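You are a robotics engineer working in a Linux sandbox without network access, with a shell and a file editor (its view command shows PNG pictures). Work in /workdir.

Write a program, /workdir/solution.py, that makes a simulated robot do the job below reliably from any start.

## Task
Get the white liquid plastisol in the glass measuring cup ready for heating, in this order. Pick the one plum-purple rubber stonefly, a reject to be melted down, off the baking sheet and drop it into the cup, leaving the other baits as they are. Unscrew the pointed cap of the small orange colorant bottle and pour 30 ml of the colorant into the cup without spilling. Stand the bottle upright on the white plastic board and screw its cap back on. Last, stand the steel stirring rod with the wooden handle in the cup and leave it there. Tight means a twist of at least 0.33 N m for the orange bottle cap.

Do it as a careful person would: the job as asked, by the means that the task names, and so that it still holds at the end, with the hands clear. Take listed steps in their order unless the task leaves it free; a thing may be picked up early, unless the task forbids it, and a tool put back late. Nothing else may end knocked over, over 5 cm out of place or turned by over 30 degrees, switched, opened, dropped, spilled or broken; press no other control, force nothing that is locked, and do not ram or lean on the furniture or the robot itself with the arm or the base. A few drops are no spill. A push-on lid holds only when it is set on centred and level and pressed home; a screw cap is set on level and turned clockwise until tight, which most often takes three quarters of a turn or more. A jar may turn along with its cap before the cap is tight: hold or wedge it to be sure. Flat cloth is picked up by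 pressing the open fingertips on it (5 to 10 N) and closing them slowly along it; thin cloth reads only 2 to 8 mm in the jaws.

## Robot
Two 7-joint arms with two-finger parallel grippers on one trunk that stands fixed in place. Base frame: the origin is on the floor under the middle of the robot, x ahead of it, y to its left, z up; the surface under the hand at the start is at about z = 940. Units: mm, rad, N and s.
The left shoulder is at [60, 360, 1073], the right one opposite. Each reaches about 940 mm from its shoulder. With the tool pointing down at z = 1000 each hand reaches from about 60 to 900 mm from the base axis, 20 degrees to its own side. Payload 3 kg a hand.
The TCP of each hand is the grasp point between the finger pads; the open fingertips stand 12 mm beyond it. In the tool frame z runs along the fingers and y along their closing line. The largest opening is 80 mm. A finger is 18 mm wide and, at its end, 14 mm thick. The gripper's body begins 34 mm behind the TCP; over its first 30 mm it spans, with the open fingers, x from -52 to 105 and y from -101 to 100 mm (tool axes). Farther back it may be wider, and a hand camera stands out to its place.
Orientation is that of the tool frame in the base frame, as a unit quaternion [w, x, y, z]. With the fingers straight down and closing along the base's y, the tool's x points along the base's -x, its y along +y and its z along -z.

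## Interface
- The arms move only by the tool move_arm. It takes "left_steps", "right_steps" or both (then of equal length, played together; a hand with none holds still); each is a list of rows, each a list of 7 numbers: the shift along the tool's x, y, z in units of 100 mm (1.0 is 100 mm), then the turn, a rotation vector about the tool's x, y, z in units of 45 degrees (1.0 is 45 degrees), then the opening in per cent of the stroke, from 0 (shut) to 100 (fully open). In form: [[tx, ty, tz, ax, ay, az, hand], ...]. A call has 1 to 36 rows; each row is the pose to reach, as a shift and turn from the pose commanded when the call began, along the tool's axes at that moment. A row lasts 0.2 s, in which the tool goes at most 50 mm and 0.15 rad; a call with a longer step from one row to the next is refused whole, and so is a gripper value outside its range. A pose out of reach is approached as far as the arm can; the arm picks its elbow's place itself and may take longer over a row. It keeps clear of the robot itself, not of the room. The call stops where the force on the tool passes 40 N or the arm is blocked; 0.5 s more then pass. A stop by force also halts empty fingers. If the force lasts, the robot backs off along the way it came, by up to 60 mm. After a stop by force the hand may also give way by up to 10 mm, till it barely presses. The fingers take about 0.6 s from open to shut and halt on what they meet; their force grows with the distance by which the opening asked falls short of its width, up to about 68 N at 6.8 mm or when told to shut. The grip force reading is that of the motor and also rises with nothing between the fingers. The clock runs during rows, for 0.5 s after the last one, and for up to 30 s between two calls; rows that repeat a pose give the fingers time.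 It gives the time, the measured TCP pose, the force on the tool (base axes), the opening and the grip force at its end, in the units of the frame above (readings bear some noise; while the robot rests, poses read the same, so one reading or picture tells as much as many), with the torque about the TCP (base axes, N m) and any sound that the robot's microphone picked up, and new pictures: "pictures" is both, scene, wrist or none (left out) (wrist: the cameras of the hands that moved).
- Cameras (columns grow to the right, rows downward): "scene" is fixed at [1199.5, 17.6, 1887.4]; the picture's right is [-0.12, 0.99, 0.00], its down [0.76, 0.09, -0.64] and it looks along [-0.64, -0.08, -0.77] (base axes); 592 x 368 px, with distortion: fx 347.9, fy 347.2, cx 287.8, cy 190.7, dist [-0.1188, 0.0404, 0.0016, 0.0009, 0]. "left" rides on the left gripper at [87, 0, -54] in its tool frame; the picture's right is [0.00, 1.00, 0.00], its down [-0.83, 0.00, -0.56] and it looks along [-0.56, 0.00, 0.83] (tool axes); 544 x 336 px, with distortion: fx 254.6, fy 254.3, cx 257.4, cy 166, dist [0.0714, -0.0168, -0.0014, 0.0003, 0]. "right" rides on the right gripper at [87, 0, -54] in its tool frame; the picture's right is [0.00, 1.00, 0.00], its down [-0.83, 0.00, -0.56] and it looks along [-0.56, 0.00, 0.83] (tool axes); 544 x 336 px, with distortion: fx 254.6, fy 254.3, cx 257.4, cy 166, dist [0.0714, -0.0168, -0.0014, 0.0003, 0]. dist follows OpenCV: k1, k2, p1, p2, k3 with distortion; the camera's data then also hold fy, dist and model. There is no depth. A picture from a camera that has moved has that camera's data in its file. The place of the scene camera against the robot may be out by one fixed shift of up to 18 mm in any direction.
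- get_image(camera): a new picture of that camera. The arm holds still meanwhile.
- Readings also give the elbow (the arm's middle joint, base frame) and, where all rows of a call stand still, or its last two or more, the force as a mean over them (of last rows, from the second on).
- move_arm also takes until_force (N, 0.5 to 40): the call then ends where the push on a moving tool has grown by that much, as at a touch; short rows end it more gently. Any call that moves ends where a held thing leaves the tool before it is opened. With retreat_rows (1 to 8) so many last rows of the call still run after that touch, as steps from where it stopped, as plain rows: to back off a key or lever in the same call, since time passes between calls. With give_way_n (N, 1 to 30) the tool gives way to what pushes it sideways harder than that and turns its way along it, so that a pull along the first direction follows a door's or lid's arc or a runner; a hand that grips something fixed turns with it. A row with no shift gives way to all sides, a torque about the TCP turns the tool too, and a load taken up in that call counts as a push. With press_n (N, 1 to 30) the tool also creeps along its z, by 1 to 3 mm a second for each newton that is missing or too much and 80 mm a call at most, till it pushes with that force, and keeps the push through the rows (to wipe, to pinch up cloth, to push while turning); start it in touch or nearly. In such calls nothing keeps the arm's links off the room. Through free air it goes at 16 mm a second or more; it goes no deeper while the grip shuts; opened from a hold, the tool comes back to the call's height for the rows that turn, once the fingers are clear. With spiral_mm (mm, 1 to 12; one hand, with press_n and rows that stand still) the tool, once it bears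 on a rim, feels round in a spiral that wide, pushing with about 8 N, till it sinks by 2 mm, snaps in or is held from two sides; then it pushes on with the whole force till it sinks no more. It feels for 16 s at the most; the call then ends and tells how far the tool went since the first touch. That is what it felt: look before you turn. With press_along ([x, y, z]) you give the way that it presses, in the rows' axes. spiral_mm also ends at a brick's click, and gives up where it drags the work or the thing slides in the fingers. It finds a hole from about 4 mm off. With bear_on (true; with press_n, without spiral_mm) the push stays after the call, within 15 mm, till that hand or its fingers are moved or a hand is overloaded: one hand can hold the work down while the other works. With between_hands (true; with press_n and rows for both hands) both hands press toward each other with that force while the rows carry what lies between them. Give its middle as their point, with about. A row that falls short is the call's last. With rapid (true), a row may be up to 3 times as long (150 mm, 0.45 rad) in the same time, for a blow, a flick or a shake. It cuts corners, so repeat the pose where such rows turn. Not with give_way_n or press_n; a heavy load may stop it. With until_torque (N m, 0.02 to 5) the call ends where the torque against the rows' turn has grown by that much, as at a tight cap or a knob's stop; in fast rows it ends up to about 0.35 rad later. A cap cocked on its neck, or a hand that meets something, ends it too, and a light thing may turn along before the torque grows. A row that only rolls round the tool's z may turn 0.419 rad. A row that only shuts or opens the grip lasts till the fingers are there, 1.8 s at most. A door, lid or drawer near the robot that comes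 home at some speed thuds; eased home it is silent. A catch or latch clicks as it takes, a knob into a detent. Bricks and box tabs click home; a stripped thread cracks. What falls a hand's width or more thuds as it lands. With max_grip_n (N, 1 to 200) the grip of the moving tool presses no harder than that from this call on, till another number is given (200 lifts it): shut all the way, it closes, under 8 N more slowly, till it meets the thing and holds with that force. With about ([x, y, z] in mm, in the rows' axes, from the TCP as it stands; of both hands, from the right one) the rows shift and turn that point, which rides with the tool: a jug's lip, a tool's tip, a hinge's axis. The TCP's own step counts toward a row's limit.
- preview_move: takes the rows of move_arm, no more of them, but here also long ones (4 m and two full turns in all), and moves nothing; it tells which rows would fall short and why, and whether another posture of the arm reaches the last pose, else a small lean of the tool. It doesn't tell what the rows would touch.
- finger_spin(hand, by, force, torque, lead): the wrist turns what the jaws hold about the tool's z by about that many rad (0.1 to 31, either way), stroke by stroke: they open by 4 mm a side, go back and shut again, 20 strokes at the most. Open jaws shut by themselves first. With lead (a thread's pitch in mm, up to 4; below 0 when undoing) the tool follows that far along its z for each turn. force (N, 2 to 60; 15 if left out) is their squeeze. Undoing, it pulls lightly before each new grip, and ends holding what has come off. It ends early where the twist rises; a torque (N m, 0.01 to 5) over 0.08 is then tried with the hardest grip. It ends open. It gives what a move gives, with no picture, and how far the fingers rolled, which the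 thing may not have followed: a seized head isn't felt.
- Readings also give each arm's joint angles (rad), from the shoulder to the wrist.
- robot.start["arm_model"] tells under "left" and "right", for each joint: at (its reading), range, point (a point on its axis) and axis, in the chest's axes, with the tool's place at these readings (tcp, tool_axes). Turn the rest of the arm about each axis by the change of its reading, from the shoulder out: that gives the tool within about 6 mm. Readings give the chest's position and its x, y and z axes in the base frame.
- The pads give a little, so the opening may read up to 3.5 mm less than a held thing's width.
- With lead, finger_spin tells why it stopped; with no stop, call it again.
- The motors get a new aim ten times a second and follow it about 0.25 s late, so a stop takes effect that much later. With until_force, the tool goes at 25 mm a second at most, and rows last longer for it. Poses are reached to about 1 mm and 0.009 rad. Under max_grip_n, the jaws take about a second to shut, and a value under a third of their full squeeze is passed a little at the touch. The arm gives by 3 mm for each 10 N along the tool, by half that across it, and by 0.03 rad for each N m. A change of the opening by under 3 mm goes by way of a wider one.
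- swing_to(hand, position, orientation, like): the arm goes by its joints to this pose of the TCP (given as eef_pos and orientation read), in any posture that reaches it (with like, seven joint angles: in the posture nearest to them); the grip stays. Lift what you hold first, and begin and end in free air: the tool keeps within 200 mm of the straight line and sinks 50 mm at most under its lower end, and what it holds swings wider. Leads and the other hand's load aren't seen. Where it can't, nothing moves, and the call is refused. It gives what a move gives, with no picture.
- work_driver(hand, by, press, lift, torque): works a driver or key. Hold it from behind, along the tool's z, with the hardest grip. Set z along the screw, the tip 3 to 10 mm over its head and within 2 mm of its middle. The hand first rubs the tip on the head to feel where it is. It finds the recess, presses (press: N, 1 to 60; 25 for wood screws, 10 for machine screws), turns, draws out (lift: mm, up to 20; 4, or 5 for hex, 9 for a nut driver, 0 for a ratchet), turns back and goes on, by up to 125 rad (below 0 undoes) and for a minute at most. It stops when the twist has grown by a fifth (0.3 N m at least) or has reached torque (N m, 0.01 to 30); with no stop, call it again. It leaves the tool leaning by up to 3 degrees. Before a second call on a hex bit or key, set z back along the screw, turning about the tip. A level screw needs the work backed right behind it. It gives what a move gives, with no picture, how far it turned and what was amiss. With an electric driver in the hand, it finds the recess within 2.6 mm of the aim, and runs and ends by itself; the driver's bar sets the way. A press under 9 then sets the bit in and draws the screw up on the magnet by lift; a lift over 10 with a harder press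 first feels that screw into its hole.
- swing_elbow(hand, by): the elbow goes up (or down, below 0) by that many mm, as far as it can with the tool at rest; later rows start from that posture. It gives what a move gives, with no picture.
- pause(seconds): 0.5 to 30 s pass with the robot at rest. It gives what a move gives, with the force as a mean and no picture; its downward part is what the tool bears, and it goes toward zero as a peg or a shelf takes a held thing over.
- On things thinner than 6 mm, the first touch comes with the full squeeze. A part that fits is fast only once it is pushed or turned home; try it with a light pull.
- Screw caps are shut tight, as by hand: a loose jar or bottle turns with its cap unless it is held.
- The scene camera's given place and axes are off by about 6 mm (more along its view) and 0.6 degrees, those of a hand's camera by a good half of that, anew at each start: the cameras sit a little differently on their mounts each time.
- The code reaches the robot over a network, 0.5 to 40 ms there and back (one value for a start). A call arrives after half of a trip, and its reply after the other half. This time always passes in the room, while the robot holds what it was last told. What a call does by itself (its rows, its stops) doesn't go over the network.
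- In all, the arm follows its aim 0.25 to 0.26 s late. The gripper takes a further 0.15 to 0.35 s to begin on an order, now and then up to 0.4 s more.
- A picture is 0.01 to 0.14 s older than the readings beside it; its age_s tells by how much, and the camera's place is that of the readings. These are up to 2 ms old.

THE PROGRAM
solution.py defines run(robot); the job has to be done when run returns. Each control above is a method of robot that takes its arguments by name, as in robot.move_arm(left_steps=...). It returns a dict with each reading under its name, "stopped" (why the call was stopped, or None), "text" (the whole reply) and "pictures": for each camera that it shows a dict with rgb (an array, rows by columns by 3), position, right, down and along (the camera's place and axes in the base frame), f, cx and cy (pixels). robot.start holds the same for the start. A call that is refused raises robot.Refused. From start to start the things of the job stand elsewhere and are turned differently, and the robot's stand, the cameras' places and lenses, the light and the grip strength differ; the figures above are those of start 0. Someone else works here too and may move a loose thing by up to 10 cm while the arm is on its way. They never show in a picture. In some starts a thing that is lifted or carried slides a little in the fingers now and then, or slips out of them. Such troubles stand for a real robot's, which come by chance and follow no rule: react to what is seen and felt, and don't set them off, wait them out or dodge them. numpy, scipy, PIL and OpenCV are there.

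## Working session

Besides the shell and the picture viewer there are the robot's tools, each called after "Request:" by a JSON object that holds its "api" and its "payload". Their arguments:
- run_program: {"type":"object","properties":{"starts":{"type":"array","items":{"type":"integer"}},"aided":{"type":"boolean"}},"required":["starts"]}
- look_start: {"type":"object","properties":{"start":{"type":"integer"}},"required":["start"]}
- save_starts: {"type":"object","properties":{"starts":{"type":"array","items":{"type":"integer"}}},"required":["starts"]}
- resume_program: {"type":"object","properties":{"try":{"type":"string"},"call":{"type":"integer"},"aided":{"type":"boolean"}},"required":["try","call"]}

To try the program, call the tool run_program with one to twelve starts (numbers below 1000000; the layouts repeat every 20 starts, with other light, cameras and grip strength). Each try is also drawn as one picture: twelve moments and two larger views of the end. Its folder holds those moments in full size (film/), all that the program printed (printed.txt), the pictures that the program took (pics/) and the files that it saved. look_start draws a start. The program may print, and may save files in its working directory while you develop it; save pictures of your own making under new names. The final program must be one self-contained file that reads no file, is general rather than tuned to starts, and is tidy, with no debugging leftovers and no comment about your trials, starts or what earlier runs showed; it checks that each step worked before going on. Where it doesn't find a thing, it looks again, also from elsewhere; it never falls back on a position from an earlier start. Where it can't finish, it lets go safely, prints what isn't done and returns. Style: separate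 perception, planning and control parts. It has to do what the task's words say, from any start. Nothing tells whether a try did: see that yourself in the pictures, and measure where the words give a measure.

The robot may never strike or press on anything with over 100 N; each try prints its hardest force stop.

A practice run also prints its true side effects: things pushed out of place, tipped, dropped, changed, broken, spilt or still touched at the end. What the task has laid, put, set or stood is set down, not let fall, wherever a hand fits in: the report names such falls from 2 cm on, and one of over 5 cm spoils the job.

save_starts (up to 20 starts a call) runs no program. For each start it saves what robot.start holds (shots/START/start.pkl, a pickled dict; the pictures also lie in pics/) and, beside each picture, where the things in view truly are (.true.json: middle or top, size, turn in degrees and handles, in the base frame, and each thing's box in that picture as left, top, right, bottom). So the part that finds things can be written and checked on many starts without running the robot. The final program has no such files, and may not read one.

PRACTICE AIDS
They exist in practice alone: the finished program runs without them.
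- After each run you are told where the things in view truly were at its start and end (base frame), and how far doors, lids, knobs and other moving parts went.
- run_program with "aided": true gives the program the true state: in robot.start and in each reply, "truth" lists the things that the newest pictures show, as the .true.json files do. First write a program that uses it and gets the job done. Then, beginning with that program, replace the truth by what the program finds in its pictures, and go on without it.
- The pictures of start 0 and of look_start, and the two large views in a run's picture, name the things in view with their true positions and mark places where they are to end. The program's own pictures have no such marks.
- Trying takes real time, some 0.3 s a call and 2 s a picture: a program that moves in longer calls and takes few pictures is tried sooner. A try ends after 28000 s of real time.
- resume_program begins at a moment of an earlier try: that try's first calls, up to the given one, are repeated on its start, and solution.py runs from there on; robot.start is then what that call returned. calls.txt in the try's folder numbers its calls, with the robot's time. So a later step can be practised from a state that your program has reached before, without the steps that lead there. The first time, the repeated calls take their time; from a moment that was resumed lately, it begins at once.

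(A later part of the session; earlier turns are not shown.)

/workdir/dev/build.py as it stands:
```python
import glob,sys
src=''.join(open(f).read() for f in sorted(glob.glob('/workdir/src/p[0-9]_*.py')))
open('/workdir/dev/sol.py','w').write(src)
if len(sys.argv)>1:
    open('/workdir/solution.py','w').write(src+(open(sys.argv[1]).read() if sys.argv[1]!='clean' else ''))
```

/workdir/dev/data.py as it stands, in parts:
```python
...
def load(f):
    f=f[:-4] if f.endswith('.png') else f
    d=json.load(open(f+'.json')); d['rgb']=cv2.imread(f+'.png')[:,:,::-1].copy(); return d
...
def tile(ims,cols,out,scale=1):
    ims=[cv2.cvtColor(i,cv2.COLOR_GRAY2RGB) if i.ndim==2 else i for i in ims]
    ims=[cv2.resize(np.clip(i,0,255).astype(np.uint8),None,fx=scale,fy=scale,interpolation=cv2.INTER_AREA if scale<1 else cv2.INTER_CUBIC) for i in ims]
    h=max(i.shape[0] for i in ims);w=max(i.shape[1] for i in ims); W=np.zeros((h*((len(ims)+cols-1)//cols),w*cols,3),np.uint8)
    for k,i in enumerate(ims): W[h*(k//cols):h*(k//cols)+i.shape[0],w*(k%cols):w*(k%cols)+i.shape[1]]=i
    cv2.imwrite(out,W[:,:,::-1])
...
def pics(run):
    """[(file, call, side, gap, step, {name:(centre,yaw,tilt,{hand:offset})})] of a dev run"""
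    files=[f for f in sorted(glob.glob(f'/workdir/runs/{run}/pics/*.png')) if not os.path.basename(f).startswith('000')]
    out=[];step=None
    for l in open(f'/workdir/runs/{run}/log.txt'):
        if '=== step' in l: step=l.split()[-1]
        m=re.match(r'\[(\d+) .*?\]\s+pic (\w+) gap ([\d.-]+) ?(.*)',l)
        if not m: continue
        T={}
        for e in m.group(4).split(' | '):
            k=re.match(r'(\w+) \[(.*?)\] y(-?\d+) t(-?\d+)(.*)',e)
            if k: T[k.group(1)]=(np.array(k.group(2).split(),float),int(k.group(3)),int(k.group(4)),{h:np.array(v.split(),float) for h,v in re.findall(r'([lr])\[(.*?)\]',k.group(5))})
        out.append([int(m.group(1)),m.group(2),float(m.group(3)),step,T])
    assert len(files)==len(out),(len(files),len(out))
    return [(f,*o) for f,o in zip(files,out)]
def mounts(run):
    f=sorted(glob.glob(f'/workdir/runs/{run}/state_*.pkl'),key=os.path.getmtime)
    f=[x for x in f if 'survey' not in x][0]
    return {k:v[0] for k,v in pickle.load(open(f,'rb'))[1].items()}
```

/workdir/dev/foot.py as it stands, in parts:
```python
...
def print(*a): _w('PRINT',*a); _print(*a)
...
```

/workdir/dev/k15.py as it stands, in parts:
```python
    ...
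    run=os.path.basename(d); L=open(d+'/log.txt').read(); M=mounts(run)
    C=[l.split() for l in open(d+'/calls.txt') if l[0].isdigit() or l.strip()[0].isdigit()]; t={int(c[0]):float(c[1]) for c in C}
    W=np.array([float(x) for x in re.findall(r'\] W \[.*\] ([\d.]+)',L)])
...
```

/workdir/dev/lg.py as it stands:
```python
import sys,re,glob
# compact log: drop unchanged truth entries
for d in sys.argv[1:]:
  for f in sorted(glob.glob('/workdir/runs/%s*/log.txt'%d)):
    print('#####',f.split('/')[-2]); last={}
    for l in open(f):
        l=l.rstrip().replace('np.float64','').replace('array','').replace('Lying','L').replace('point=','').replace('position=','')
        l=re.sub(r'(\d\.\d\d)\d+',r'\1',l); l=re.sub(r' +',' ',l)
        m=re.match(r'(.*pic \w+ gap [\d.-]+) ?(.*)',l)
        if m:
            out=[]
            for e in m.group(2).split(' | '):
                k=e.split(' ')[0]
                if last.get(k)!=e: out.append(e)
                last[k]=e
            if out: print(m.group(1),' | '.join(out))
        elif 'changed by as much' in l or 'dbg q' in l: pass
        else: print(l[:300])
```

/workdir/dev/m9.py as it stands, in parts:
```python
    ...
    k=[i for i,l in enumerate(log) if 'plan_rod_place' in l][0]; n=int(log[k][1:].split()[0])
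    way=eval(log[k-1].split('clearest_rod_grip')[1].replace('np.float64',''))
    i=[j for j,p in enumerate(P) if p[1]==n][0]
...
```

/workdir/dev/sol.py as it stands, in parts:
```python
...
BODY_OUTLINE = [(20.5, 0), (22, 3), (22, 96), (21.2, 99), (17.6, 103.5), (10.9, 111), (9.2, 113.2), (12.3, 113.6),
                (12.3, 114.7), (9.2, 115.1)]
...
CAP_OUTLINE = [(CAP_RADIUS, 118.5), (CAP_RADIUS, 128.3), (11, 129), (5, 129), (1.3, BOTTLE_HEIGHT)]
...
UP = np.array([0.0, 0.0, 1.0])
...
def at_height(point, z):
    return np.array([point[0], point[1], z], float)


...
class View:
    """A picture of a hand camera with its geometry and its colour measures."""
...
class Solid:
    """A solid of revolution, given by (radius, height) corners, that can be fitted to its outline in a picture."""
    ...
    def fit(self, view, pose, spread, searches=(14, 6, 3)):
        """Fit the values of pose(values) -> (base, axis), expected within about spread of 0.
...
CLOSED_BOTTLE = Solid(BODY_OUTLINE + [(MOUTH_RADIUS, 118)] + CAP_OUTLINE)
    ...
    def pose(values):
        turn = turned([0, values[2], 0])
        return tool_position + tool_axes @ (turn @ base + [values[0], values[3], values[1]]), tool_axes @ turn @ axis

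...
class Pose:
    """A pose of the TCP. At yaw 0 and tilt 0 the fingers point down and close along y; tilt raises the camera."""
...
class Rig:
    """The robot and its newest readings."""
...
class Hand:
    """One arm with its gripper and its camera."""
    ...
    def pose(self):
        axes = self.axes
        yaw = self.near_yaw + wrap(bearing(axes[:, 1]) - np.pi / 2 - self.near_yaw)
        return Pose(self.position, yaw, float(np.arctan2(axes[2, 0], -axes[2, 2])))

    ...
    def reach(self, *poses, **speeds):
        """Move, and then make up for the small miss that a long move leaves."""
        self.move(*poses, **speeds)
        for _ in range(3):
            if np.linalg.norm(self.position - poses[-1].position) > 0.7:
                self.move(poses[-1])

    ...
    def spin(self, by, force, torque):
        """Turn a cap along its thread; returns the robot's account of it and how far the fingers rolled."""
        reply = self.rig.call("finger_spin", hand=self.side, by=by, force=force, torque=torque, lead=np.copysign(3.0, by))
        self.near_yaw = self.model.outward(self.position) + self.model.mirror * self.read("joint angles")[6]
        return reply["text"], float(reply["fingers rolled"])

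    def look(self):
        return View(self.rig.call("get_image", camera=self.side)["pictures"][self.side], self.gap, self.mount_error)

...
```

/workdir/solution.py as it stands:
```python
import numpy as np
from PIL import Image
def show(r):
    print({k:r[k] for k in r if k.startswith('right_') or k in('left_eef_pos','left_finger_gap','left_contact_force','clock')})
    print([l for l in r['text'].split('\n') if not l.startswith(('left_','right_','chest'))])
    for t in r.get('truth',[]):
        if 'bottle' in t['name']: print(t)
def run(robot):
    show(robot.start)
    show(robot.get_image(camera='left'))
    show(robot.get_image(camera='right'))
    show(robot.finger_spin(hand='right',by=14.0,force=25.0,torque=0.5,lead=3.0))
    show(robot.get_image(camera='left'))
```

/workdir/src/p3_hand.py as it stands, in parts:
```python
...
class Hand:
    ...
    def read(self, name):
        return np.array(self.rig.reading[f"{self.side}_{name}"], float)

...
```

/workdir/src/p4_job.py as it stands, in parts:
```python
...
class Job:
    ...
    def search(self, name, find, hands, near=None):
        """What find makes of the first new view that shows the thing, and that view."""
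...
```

View /workdir/runs/026_start200/film.png

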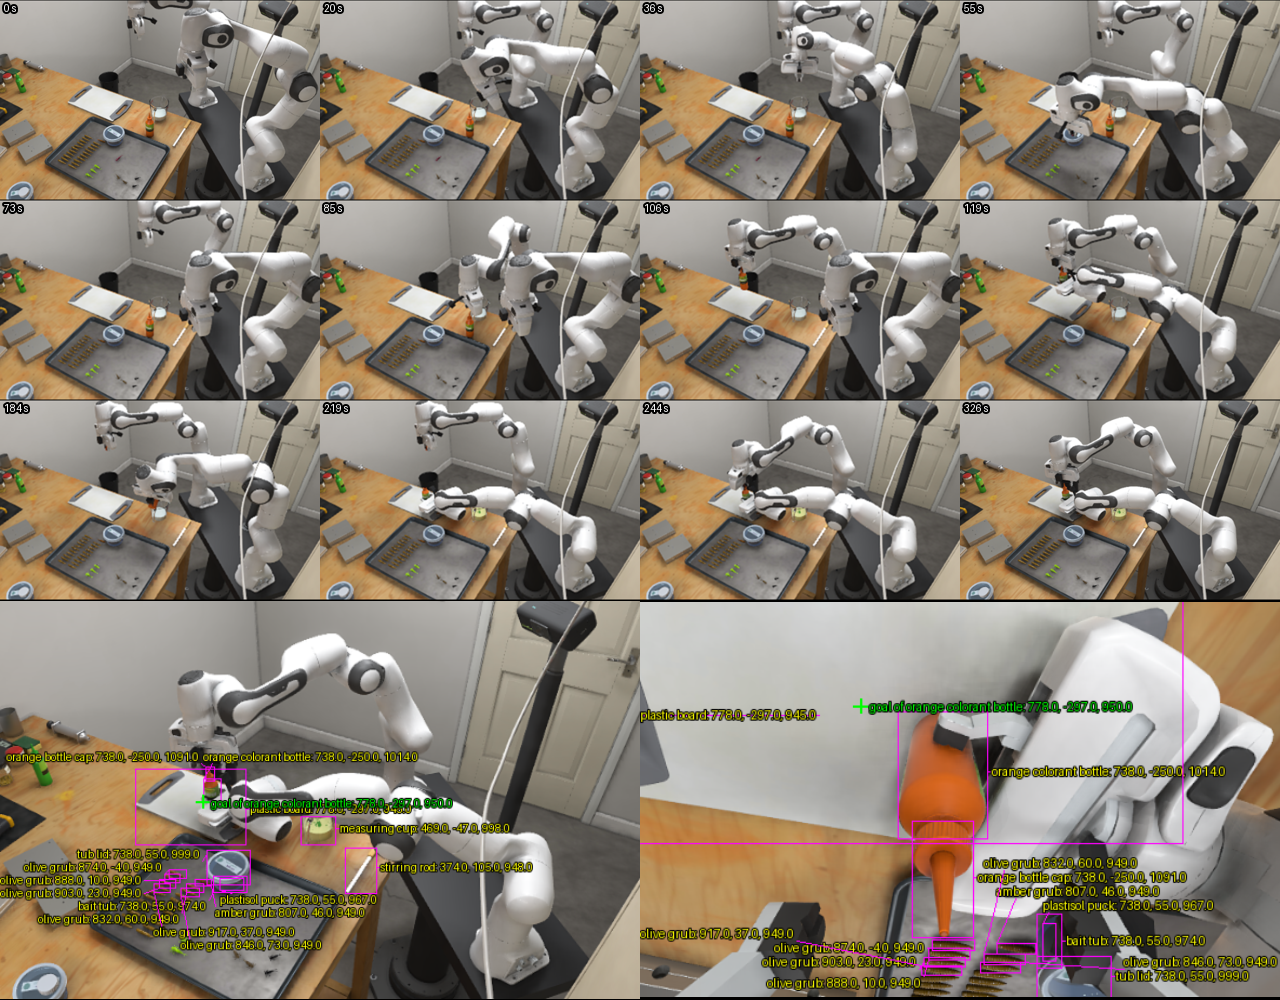

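```bash
cd /workdir; for r in runs/02[34]_*; do echo "## $(basename $r)"; python3 dev/lg.py $(basename $r) | sed -n '/step stand_bottle/,/step stand_rod/p' | grep "find_standing\|feel right\|went since\|spin (\|pic left" | tail -n +2 | sed 's/^\[[^]]*\] //; s/to end.*F/F/; s/ | cap.*//; s/! move_arm .*touch://' | cut -c1-110 | tr '\n' ';'; echo; done
```

```text
## 023_start120
pic left gap 41.6 bottle [ 735 -248 1014] y144 t0 l[7.1 0.6 0.2];find_standing_bottle [ 735.95 -248.47 951.13];feel right True [ 731.8 -253.2 1089.3] F [ 0.1 0.1 -0.1];feel right True [ 735.6 -247.9 1083.9] F [-0.5 -0.4 -0.1];spin (14.0, 25.0, 0.5) 4.52 [ 736.1 -248.2 1081.6] 36.4;
## 023_start123
pic left gap 42.0 fly [528 8 950] y52 t60 | cup [547 2 998] y131 t0 | bottle [ 682 -252 1014] y120 t0 l[ 5.5 0;find_standing_bottle [ 682.83 -252.32 950.76];feel right True [ 686.2 -259.3 1089.2] F [ 0.7 0. -0.6];feel right True [ 687.3 -252.7 1088.5] F [ 0.2 -1. 1.1]; [0.5, 0.2, 0.0]'];feel right True [ 690.9 -252. 1088.8] F [-0.4 -0.1 -0.6]; [1.3, 1.4, 0.0]'];feel right True [ 683.1 -252.9 1088.8] F [-0.1 0.8 0. ]; [0.3, 1.3, -4.5]'];spin (14.0, 25.0, 0.5) 3.45 [ 686.8 -250.6 1087.3] 36.7;
## 023_start124
pic left gap 42.6 bottle [ 693 -253 1014] y-98 t0 l[ 7.5 -0. -0.2];find_standing_bottle [ 693.55 -253.48 951.38];feel right True [ 689.5 -257.2 1089.2] F [-1.1 -1.1 0. ];feel right True [ 693. -253.1 1083.1] F [ 0.4 0.1 -0.5];spin (14.0, 25.0, 0.5) 4.62 [ 692.1 -253.5 1082.3] 36.9;
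## 024_start141
pic left gap 42.2 bottle [ 696 -263 1014] y-44 t0 l[ 6.3 0. -0.4];find_standing_bottle [ 695.99 -261.55 950.1 ];feel right True [ 690.9 -264.4 1091.4] F [-0.9 0. 0.3];feel right True [ 695.8 -262.5 1086.7] F [1. 1.1 0.5];spin (14.0, 25.0, 0.5) 4.62 [ 695.9 -263. 1082.5] 37.0;
## 024_start142
pic left gap 42.6 bottle [ 657 -225 1014] y89 t0 l[ 5.8 0.1 -3.1];find_standing_bottle [ 657.75 -225.19 950.47];feel right True [ 654.4 -229.5 1090.8] F [ 0.4 -0.7 0.5];feel right True [ 657.4 -224.8 1086.2] F [ 0.3 -0.8 0. ];spin (14.0, 25.0, 0.5) 4.17 [ 656.7 -225.7 1084.1] 36.9;
## 024_start143
pic left gap 42.5 bottle [ 654 -266 1014] y114 t0 l[ 6. 0. -1.1];find_standing_bottle [ 651.98 -265.81 949.47];feel right True [ 651.7 -271.6 1089.3] F [0.3 0.2 0.2];feel right True [ 651.4 -266.1 1088.3] F [-0.5 0.5 0.2]; [4.9, -0.1, -4.3]', 'stopped in row 3 (right hand): it sank and bears again, or is held from two sides; the c;spin (14.0, 25.0, 0.5) 3.96 [ 657. -265.1 1081.5] 37.1;
## 024_start145
pic left gap 42.3 bottle [ 674 -238 1014] y-21 t0 l[ 5.5 -0. -1.4];find_standing_bottle [ 674.03 -239.65 949.88];feel right True [ 669.9 -243. 1090.8] F [-0.4 -0.5 0.3];feel right True [ 674.5 -239.1 1090.8] F [-0.1 0.4 0.9]; [-1.8, -2.0, -4.6]'];spin (14.0, 25.0, 0.5) 4.78 [ 674.6 -238.5 1083. ] 37.2;
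## 024_start146
pic left gap 42.9 bottle [ 657 -221 1014] y-119 t0 l[ 6.9 -0.5 -1.5];find_standing_bottle [ 655.6 -222.24 949.71];feel right True [ 652. -225.6 1089.2] F [-0.1 -1.2 0.7];feel right True [ 656.4 -220.9 1084.3] F [ 0.1 -0.9 -0.8];spin (14.0, 25.0, 0.5) 4.62 [ 656.3 -221.4 1082.4] 36.8;
## 024_start147
pic left gap 42.0 bottle [ 720 -216 1014] y-99 t0 l[7. 0.6 0.1];find_standing_bottle [ 720.05 -218.35 949.74];feel right True [ 718.3 -220.7 1091.5] F [-0.9 0.5 0.3];feel right True [ 721.9 -216.6 1091.6] F [0. 0.6 0.3]; [0.0, -0.6, -4.5]'];spin (14.0, 25.0, 0.5) 4.81 [ 720.4 -215.6 1082.4] 37.0;
## 024_start148
pic left gap 42.7 bottle [ 700 -217 1014] y30 t0 l[ 6.8 -0.3 1.2];find_standing_bottle [ 700.82 -217.88 950.64];feel right True [ 696.1 -222.3 1092.1] F [-0.2 -0.3 0.9];feel right True [ 700.6 -217.3 1087.4] F [-0.2 0.7 0.3];spin (14.0, 25.0, 0.5) 4.8 [ 699.3 -216.6 1082.7] 36.7;
## 024_start151
pic left gap 41.9 bottle [ 657 -223 1014] y137 t0 l[ 7. 0.3 -0.2];find_standing_bottle [ 656.44 -222.82 950.18];feel right True [ 652.2 -225.3 1089.4] F [ 0.2 -0.2 1. ];feel right True [ 657.6 -223.1 1083.8] F [-0.6 0. 0.2];spin (14.0, 25.0, 0.5) 4.17 [ 657.9 -223. 1081.8] 37.2;
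## 024_start152
pic left gap 42.4 bottle [ 673 -213 1014] y153 t0 l[ 5.7 0.3 -1.1];find_standing_bottle [ 672.72 -213.48 949.71];feel right True [ 668. -216.4 1090.1] F [ 0.4 -0.9 -0.3];feel right True [ 673.6 -213. 1085.4] F [ 1.2 -0.6 -0.8];spin (14.0, 25.0, 0.5) 4.43 [ 673.4 -213.7 1082.6] 37.1;
## 024_start154
pic left gap 41.6 bottle [ 679 -173 1014] y166 t0 l[ 6.2 -0.2 1.1];find_standing_bottle [ 678.08 -173.57 950.64];feel right True [ 674.6 -177. 1089.3] F [-0.1 0.4 -0.1];feel right True [ 679.4 -172.6 1084.7] F [-1. -0.1 -0.2];spin (14.0, 25.0, 0.5) 4.17 [ 679. -172.9 1082.2] 36.9;
## 024_start158
pic left gap 42.1 bottle [ 683 -296 1014] y152 t0 l[ 5.4 0.5 -0.2];find_standing_bottle [ 683.93 -297.15 949.79];feel right True [ 679.9 -300.8 1090.8] F [-0.7 -1.2 0.5];feel right True [ 683.1 -296.4 1086. ] F [0.7 0.5 0.1];spin (14.0, 25.0, 0.5) 5.56 [ 683. -296.9 1082.6] 36.8;
## 024_start159
pic left gap 41.6 bottle [ 675 -244 1014] y-74 t0 l[ 6.8 0.5 -1.8];find_standing_bottle [ 674.58 -242.98 949.68];feel right True [ 670.2 -246.7 1089.3] F [0.1 0.2 0.6];feel right True [ 674.9 -243.3 1085. ] F [ 1.6 -0.7 -2.6];spin (14.0, 25.0, 0.5) 4.81 [ 675.1 -243.1 1082.2] 36.8;
```

```bash
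cd /workdir; python3 dev/build.py; cat dev/sol.py > solution.py; cat >> solution.py <<'E'

def show(tag,rig,r=None):
    d=rig.reading
    print(tag,d['clock'],'R',d['right_eef_pos'],d['right_contact_force'],d['right_finger_gap'],d['right_joint angles'][6],'L',d['left_eef_pos'],d['left_contact_force'],[(t['centre'],t['yaw'],t['tilt']) for t in d.get('truth',[]) if 'bottle' in t['name']])
    if r: print([l for l in r.split('\n') if not l.startswith(('left_','right_','chest','right j','clock'))])
def run(robot):
    import pickle
    class R:
        start={**pickle.load(open('/workdir/shots/0/start.pkl','rb')),**robot.start}; Refused=robot.Refused
        def __getattr__(s,k): return getattr(robot,k)
    rig=Rig(R()); right=Hand(rig,'right'); left=Hand(rig,'left'); right.opening=29.7; right.near_yaw=2.3
    show('start',rig)
    right.reach(Pose(np.array([738.7,-253.9,1083.5]),right.pose.yaw)); show('centred',rig)
    a,_=right.spin(14.0,25.0,0.5); left.look(); show('spin',rig,a)
    a,_=right.spin(14.0,25.0,0.5); left.look(); show('spin',rig,a)
E
```

```text
(no output)
```

Request:
{"api": "resume_program", "payload": {"try": "025_start200", "call": 120, "aided": true}}

```text
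start 200: the program ran to its end; ended at 345 s after 8 calls; force stops 0; side effects: dropper orange is still touched; picture: runs/027_start200/film.png
truly, at the start (base frame, mm): plum stonefly middle [739.0, 183.0, 947.0], turned 37.0 degrees; measuring cup middle [469.0, -47.0, 998.0], turned -126.0 degrees; orange colorant bottle middle [546.0, 64.0, 1003.0], turned 126.0 degrees; white board top [778.0, -297.0, 950.0], turned -45.0 degrees; stirring rod middle [374.0, 105.0, 948.0], turned 45.0 degrees; orange bottle cap middle [546.0, 64.0, 1080.0], turned 126.0 degrees
truly, at the end (base frame, mm): measuring cup middle [469.0, -47.0, 998.0], turned -126.0 degrees; orange colorant bottle middle [738.0, -250.0, 1014.0], turned 150.0 degrees; white board top [778.0, -297.0, 950.0], turned -45.0 degrees; stirring rod middle [374.0, 105.0, 948.0], turned 45.0 degrees; orange bottle cap middle [738.0, -251.0, 1091.0], turned -110.0 degrees; plastic board middle [778.0, -297.0, 945.0], turned -45.0 degrees; olive grub middle [874.0, -4.0, 949.0], turned -43.0 degrees; olive grub middle [888.0, 10.0, 949.0], turned -44.0 degrees; tub lid middle [738.0, 55.0, 999.0], turned -45.0 degrees; plastisol puck middle [738.0, 55.0, 967.0], turned -45.0 degrees; bait tub middle [738.0, 55.0, 974.0], turned -45.0 degrees; amber grub middle [807.0, 46.0, 949.0]; olive grub middle [903.0, 23.0, 949.0], turned -43.0 degrees; olive grub middle [832.0, 60.0, 949.0], turned -43.0 degrees; olive grub middle [917.0, 37.0, 949.0], turned -45.0 degrees; olive grub middle [846.0, 73.0, 949.0], turned -43.0 degrees
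start 265.7 R [739.1, -256.7, 1083.5] [0.0, 1.2, 0.1] 29.7 -2.159 L [738.4, -251.1, 1007.2] [-1.4, -0.3, -0.3] [([738.0, -251.0, 1014.0], 153.0, 1), ([738.0, -252.0, 1094.0], 162.0, 1)]
centred 269.4 R [738.8, -253.7, 1083.1] [0.2, -0.9, 0.5] 29.7 -2.161 L [738.5, -250.7, 1007.0] [-0.1, -0.9, 0.4] [([738.0, -250.0, 1014.0], 153.0, 1), ([738.0, -251.0, 1094.0], 162.0, 1)]
spin 306.4 R [737.9, -251.3, 1081.7] [-0.6, -0.1, -0.3] 36.8 -0.757 L [738.5, -250.6, 1006.9] [-0.5, 0.3, 0.4] [([738.0, -250.0, 1014.0], 152.0, 1), ([738.0, -252.0, 1091.0], -104.0, 1)]
['fingers rolled: 4.084', 'strokes: 5', 'stopped: the twist at the wrist rose to the torque asked for']
spin 345.1 R [737.7, -251.7, 1081.6] [0.3, -0.1, 0.7] 37.0 -0.483 L [738.5, -250.7, 1006.8] [0.4, 0.0, 0.1] [([738.0, -250.0, 1014.0], 150.0, 1), ([738.0, -251.0, 1091.0], -110.0, 1)]
['fingers rolled: 2.688', 'strokes: 5', 'stopped: the twist at the wrist rose to the torque asked for']
```

```bash
cd /workdir; ls runs/027_start200/pics; python3 - <<'E'
import sys; sys.path.insert(0,'dev')
from data import *
fs=['runs/025_start200/pics/129_left.png','runs/026_start200/pics/149_left.png','runs/026_start200/pics/153_left.png','runs/025_start200/pics/155_left.png']+sorted(glob.glob('runs/027_start200/pics/*left.png'))
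tile([load(f)['rgb'] for f in fs],3,'/tmp/a.png')
E
```

```text
156_left.json
156_left.png
159_left.json
159_left.png
```

View /tmp/a.png

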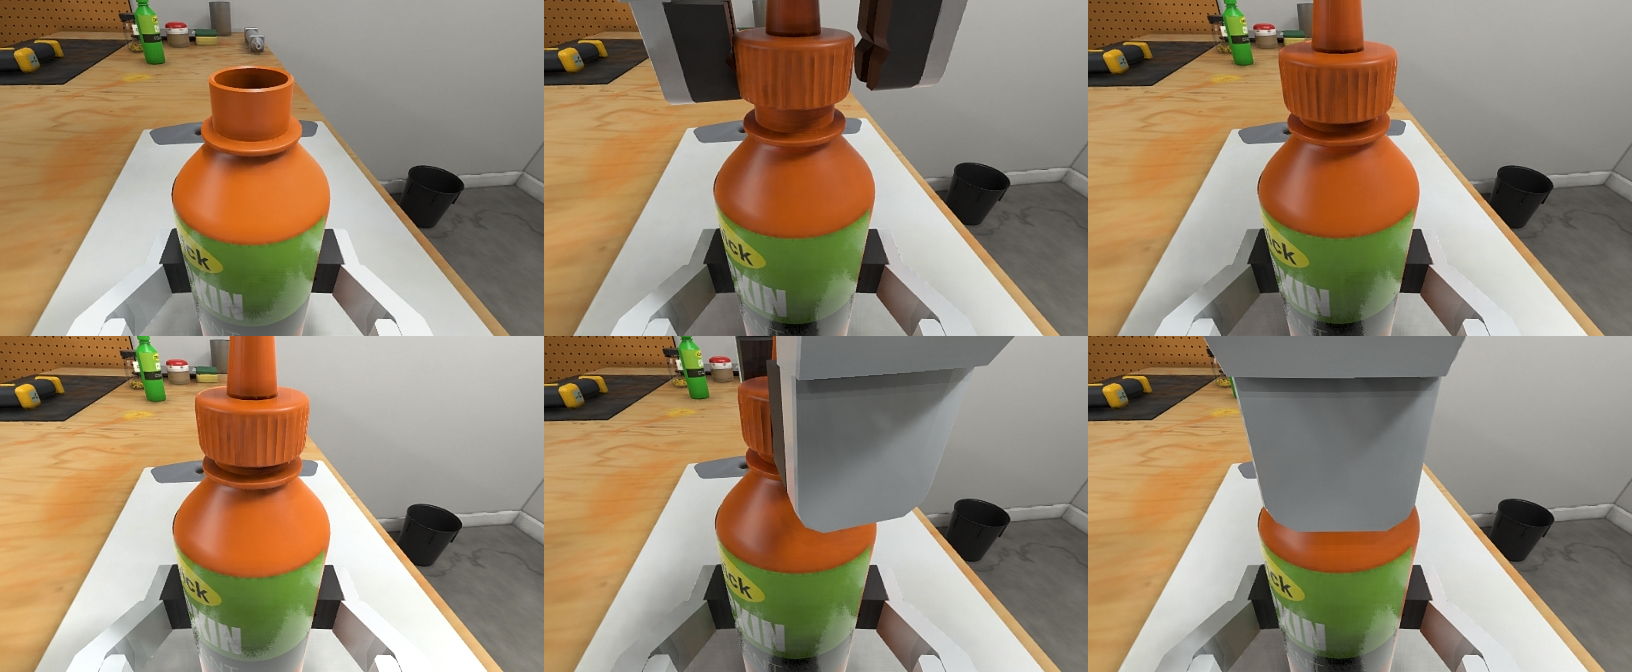

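```bash
cd /workdir; cat > /tmp/t.py <<'E'
import sys; sys.path.insert(0,'/workdir/dev')
from sol import *
from data import *
np.set_printoptions(precision=1,suppress=True)
CAP=Solid(CAP_OUTLINE)
def rise(v,near):
    base,_,s=CLOSED_BOTTLE.fit(v,lambda x:(near+x,UP),[3.,3.,3.],(12,6,3))
    b2,_,s2=BODY.fit(v,lambda x:(base+x,UP),[3.,3.,3.],(6,3))
    c,_,s3=max((CAP.fit(v,lambda x:(b2+x,UP),[1.,1.,4.],se) for se in ((8,4,3),(24,12,6,3))),key=lambda f:f[2])
    return (b2-near).round(1),round(s2,2),(c-b2).round(1),round(s3,2)
BODY=Solid(BODY_OUTLINE)
for f in ['runs/026_start200/pics/149_left.png','runs/026_start200/pics/153_left.png','runs/025_start200/pics/155_left.png']:
    print(f,rise(View(load(f),42.6,np.zeros(6)),np.array([738,-251,951.])))
for d in sorted(glob.glob('/workdir/runs/021_*')):
    run=os.path.basename(d); M=mounts(run)
    for p in pics(run):
        if p[4]=='close_bottle' and p[2]=='left' and 'cap' in p[5] and p[5]['cap'][0][2]<1100 and p[3]<50:
            print(run,p[1],p[5]['cap'][0][2],rise(View(load(p[0]),p[3],M['left']),at_height(p[5]['bottle'][0],951)))
E
python3 /tmp/t.py | sed 's/array//g; s/np.float64//g'
```

```text
runs/026_start200/pics/149_left.png (([ 3.9, -3. ,  3.1]), (0.37), ([-1.8,  1. ,  4. ]), (0.51))
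runs/026_start200/pics/153_left.png (([ 4.6, -1.8,  3. ]), (0.4), ([-2.5,  2.1,  1.8]), (0.57))
runs/025_start200/pics/155_left.png (([ 6.6, -2.8,  6. ]), (0.44), ([-1.9,  1.9,  2.3]), (0.56))
021_start104 131 1094.0 (([ 1.4, -0.4, -1.6]), (0.29), ([ 0. , -0.3,  1.7]), (0.25))
021_start104 137 1091.0 (([ 1.3,  0.8, -0. ]), (0.1), ([0., 0., 0.]), 0.0)
021_start106 132 1094.0 (([-1.4,  0.3, -3.6]), (0.27), ([-1. , -0.7,  1.1]), (0.32))
021_start106 140 1091.0 (([-0.6, -0. , -3.4]), (0.23), ([-30. ,  40.8,  13.2]), (0.34))
021_start107 130 1094.0 (([-0.3, -1.2, -1. ]), (0.28), ([-0.6, -1. ,  2.7]), (0.45))
021_start107 135 1091.0 (([-0.8, -0.1, -2.2]), (0.19), ([0., 0., 0.]), 0.0)
021_start109 125 1094.0 (([ 0.9, -1.4, -1.5]), (0.36), ([-3.7,  7. ,  1.3]), (0.37))
021_start109 132 1091.0 (([ 0.2, -0.8, -1.6]), (0.28), ([0., 0., 0.]), 0.0)
021_start110 128 1094.0 (([-1.3,  1.2, -2. ]), (0.31), ([-1.4,  1. ,  2. ]), (0.28))
021_start110 133 1091.0 (([-1.2,  1.8, -1.3]), (0.37), ([-0.7,  1. ,  1.7]), (0.56))
021_start111 128 1094.0 (([ 1.4, -0. , -2.1]), (0.29), ([ 1. , -3. ,  1.8]), (0.39))
021_start111 133 1091.0 (([ 1.2, -0.2, -2. ]), (0.35), ([-1. ,  1.7,  1.7]), (0.52))
021_start112 133 1094.0 (([-0.8, -1. , -1.9]), (0.4), ([-2.7, -0.1,  4.9]), (0.46))
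021_start112 141 1091.0 (([-0.7, -1.5, -1.4]), (0.24), ([-19.1,  -0.9,   5.7]), (0.17))
021_start113 133 1094.0 (([-0.5, -1.3, -0.7]), (0.31), ([-1.1,  0.5,  2.8]), (0.3))
021_start113 139 1091.0 (([-0.4, -0.6, -1.5]), (0.19), ([0., 0., 0.]), 0.0)
021_start114 128 1094.0 (([-0.5, -2.4, -1.3]), (0.33), ([-4.6,  6.3,  2.2]), (0.33))
021_start114 133 1091.0 (([ 1.3, -2.7,  0. ]), (0.05), ([0., 0., 0.]), 0.0)
021_start115 123 1094.0 (([ 0.3,  0.9, -0.9]), (0.33), ([-1.4,  2.4,  5.2]), (0.48))
021_start115 128 1091.0 (([ 0.1,  0.6, -0.8]), (0.37), ([-1.2,  1.8,  2. ]), (0.65))
021_start116 125 1094.0 (([ 0.3, -0.5, -1.3]), (0.27), ([-0.9,  0.9,  2. ]), (0.3))
021_start116 131 1091.0 (([ 0.1,  0.1, -0.7]), (0.14), ([0., 0., 0.]), 0.0)
021_start117 123 1094.0 (([ 2. , -1.4, -1.6]), (0.35), ([-0.2,  0.7,  1.9]), (0.37))
021_start117 129 1091.0 (([ 1.8, -1. , -1.7]), (0.23), ([0., 0., 0.]), 0.0)
```

```bash
cd /workdir; python3 - <<'E'
import sys,re; sys.path.insert(0,'dev')
from data import *
for d in sorted(glob.glob('runs/02[345]_*')):
    pr=open(d+'/printed.txt').read(); m=re.search(r'risen by ([\d.]+)',pr)
    if not m: continue
    C=[l.split() for l in open(d+'/calls.txt')]
    k=[i for i,c in enumerate(C) if c[-1]=='pause'][0]
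    t=[float(c[1]) for c in C]
    s=''
    if os.path.exists(d+'/log.txt'):
        P=[p for p in pics(os.path.basename(d)) if p[4]=='pour' and 'bottle' in p[5]]
        s=[(p[5]['bottle'][2],list(p[5]['bottle'][3].get('l',[]))) for p in P]
        s=str(s).replace('np.float64','').replace('(','').replace(')','')+' '+re.search(r'find_in_fingers (.*)',open(d+'/log.txt').read()).group(1).replace('array','')[:70]
    print(d[5:],m.group(1),round(t[k-1]-t[k-2],1),s)
E
```

```text
023_start123 23.3 4.1 [1, [6.8, -0.2, -0.3], 76, [7.4, 0.2, 0.2], 76, [7.4, 0.1, -0.1], 76, [7.4, 0.1, -0.1], 75, [7.1, 0.1, 0.5]] [([-55.88,  -0.14,  -2.95]), ([1.  , 0.  , 0.04]), 0.51]
024_start141 30.3 4.2 [1, [6.0, 0.1, -0.8], 75, [7.1, -0.1, -0.9], 75, [7.2, 0.0, -0.8], 75, [7.2, 0.0, -0.8], 75, [6.5, 0.2, -0.9]] [([-57.56,  -0.76,  -1.33]), ([ 1.  ,  0.  , -0.01]), 0.7]
024_start142 26.7 4.3 [0, [5.7, 0.4, -1.7], 76, [5.8, -0.4, -1.7], 76, [6.2, 0.1, -1.8], 76, [6.2, 0.1, -1.8], 76, [5.8, 0.4, -2.2]] [([-58.02,  -0.77,  -2.42]), ([1.  , 0.  , 0.01]), 0.67]
024_start143 29.1 4.3 [1, [6.6, 0.2, -0.4], 75, [5.4, -0.0, -0.6], 75, [5.4, -0.2, -0.7], 75, [5.4, -0.2, -0.7], 76, [5.9, 0.3, -1.0]] [([-58.3 ,   0.13,  -2.83]), ([ 1.  , -0.  ,  0.01]), 0.55]
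024_start145 33.0 4.2 [0, [5.6, 0.3, -1.1], 75, [5.4, -0.3, -0.5], 76, [5.5, 0.0, -0.9], 76, [5.5, 0.0, -0.9], 75, [5.7, 0.4, -1.4]] [([-58.11,   0.92,   1.71]), ([ 1.  , -0.  , -0.02]), 0.44]
024_start146 37.2 4.3 [0, [7.0, -0.1, -0.4], 75, [7.1, 0.0, -1.2], 75, [7.1, 0.0, -1.2], 75, [7.1, 0.0, -1.2], 75, [7.4, -0.2, -1.3]] [([-57.07,   1.15,  -1.2 ]), ([1., 0., 0.]), 0.52]
024_start147 32.3 4.2 [1, [7.5, 0.2, -1.1], 76, [7.0, 0.6, -0.6], 76, [7.7, 0.3, -0.5], 76, [7.7, 0.3, -0.5], 76, [7.1, 0.5, -0.8]] [([-56.83,   2.34,  -1.23]), ([ 1.  , -0.  ,  0.03]), 0.62]
024_start148 30.1 4.3 [0, [6.5, -0.3, 0.2], 74, [7.2, 0.0, 0.2], 74, [7.4, 0.2, 0.2], 74, [7.4, 0.2, 0.2], 74, [6.8, -0.2, -0.1]] [([-56.71,  -0.43,   1.27]), ([ 1.,  0., -0.]), 0.56]
024_start151 30.1 4.3 [0, [7.0, 0.1, -0.0], 76, [7.1, -0.4, 0.0], 76, [7.2, -0.3, 0.0], 76, [7.2, -0.3, 0.0], 75, [6.7, -0.2, 0.7]] [([-56.57,   1.17,   1.15]), ([ 1.  ,  0.  , -0.02]), 0.51]
024_start152 28.5 4.3 [0, [5.5, -0.2, -1.0], 75, [5.6, -0.3, -1.8], 75, [5.4, -0.3, -1.2], 75, [5.4, -0.3, -1.2], 75, [5.6, 0.1, -0.9]] [([-58.35,   0.26,  -3.68]), ([ 1.  , -0.  ,  0.02]), 0.49]
024_start154 29.3 4.3 [1, [6.4, -0.0, 0.1], 75, [6.8, -0.5, 0.6], 75, [7.0, 0.2, 0.7], 75, [5.8, -0.4, 0.3], 75, [6.1, -0.0, -0.1]] [([-56.6 ,   0.39,  -2.67]), ([1.  , 0.  , 0.02]), 0.47]
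024_start158 31.5 4.3 [0, [5.5, 0.0, -0.2], 76, [5.1, -0.2, 0.5], 76, [5.2, -0.1, 0.5], 76, [5.2, -0.1, 0.5], 76, [5.2, -0.2, 0.1]] [([-58.35,  -0.21,  -2.08]), ([1.  , 0.  , 0.03]), 0.54]
024_start159 29.4 4.3 [0, [6.6, -0.2, -1.1], 75, [6.4, 0.1, -1.6], 75, [7.1, -0.4, -1.4], 75, [6.3, 0.1, -1.6], 76, [7.2, -0.4, -1.2]] [([-57.35,  -0.22,  -1.97]), ([ 1., -0., -0.]), 0.58]
025_start200 26.5 4.3 
025_start203 27.1 4.3 
025_start204 31.6 4.4 
025_start205 28.7 4.3 
025_start207 29.8 4.3 
025_start209 29.3 4.4 
025_start210 29.3 4.3 
025_start213 28.6 4.4 
025_start215 33.1 4.3 
025_start216 30.3 4.4 
025_start219 28.7 4.4 
```

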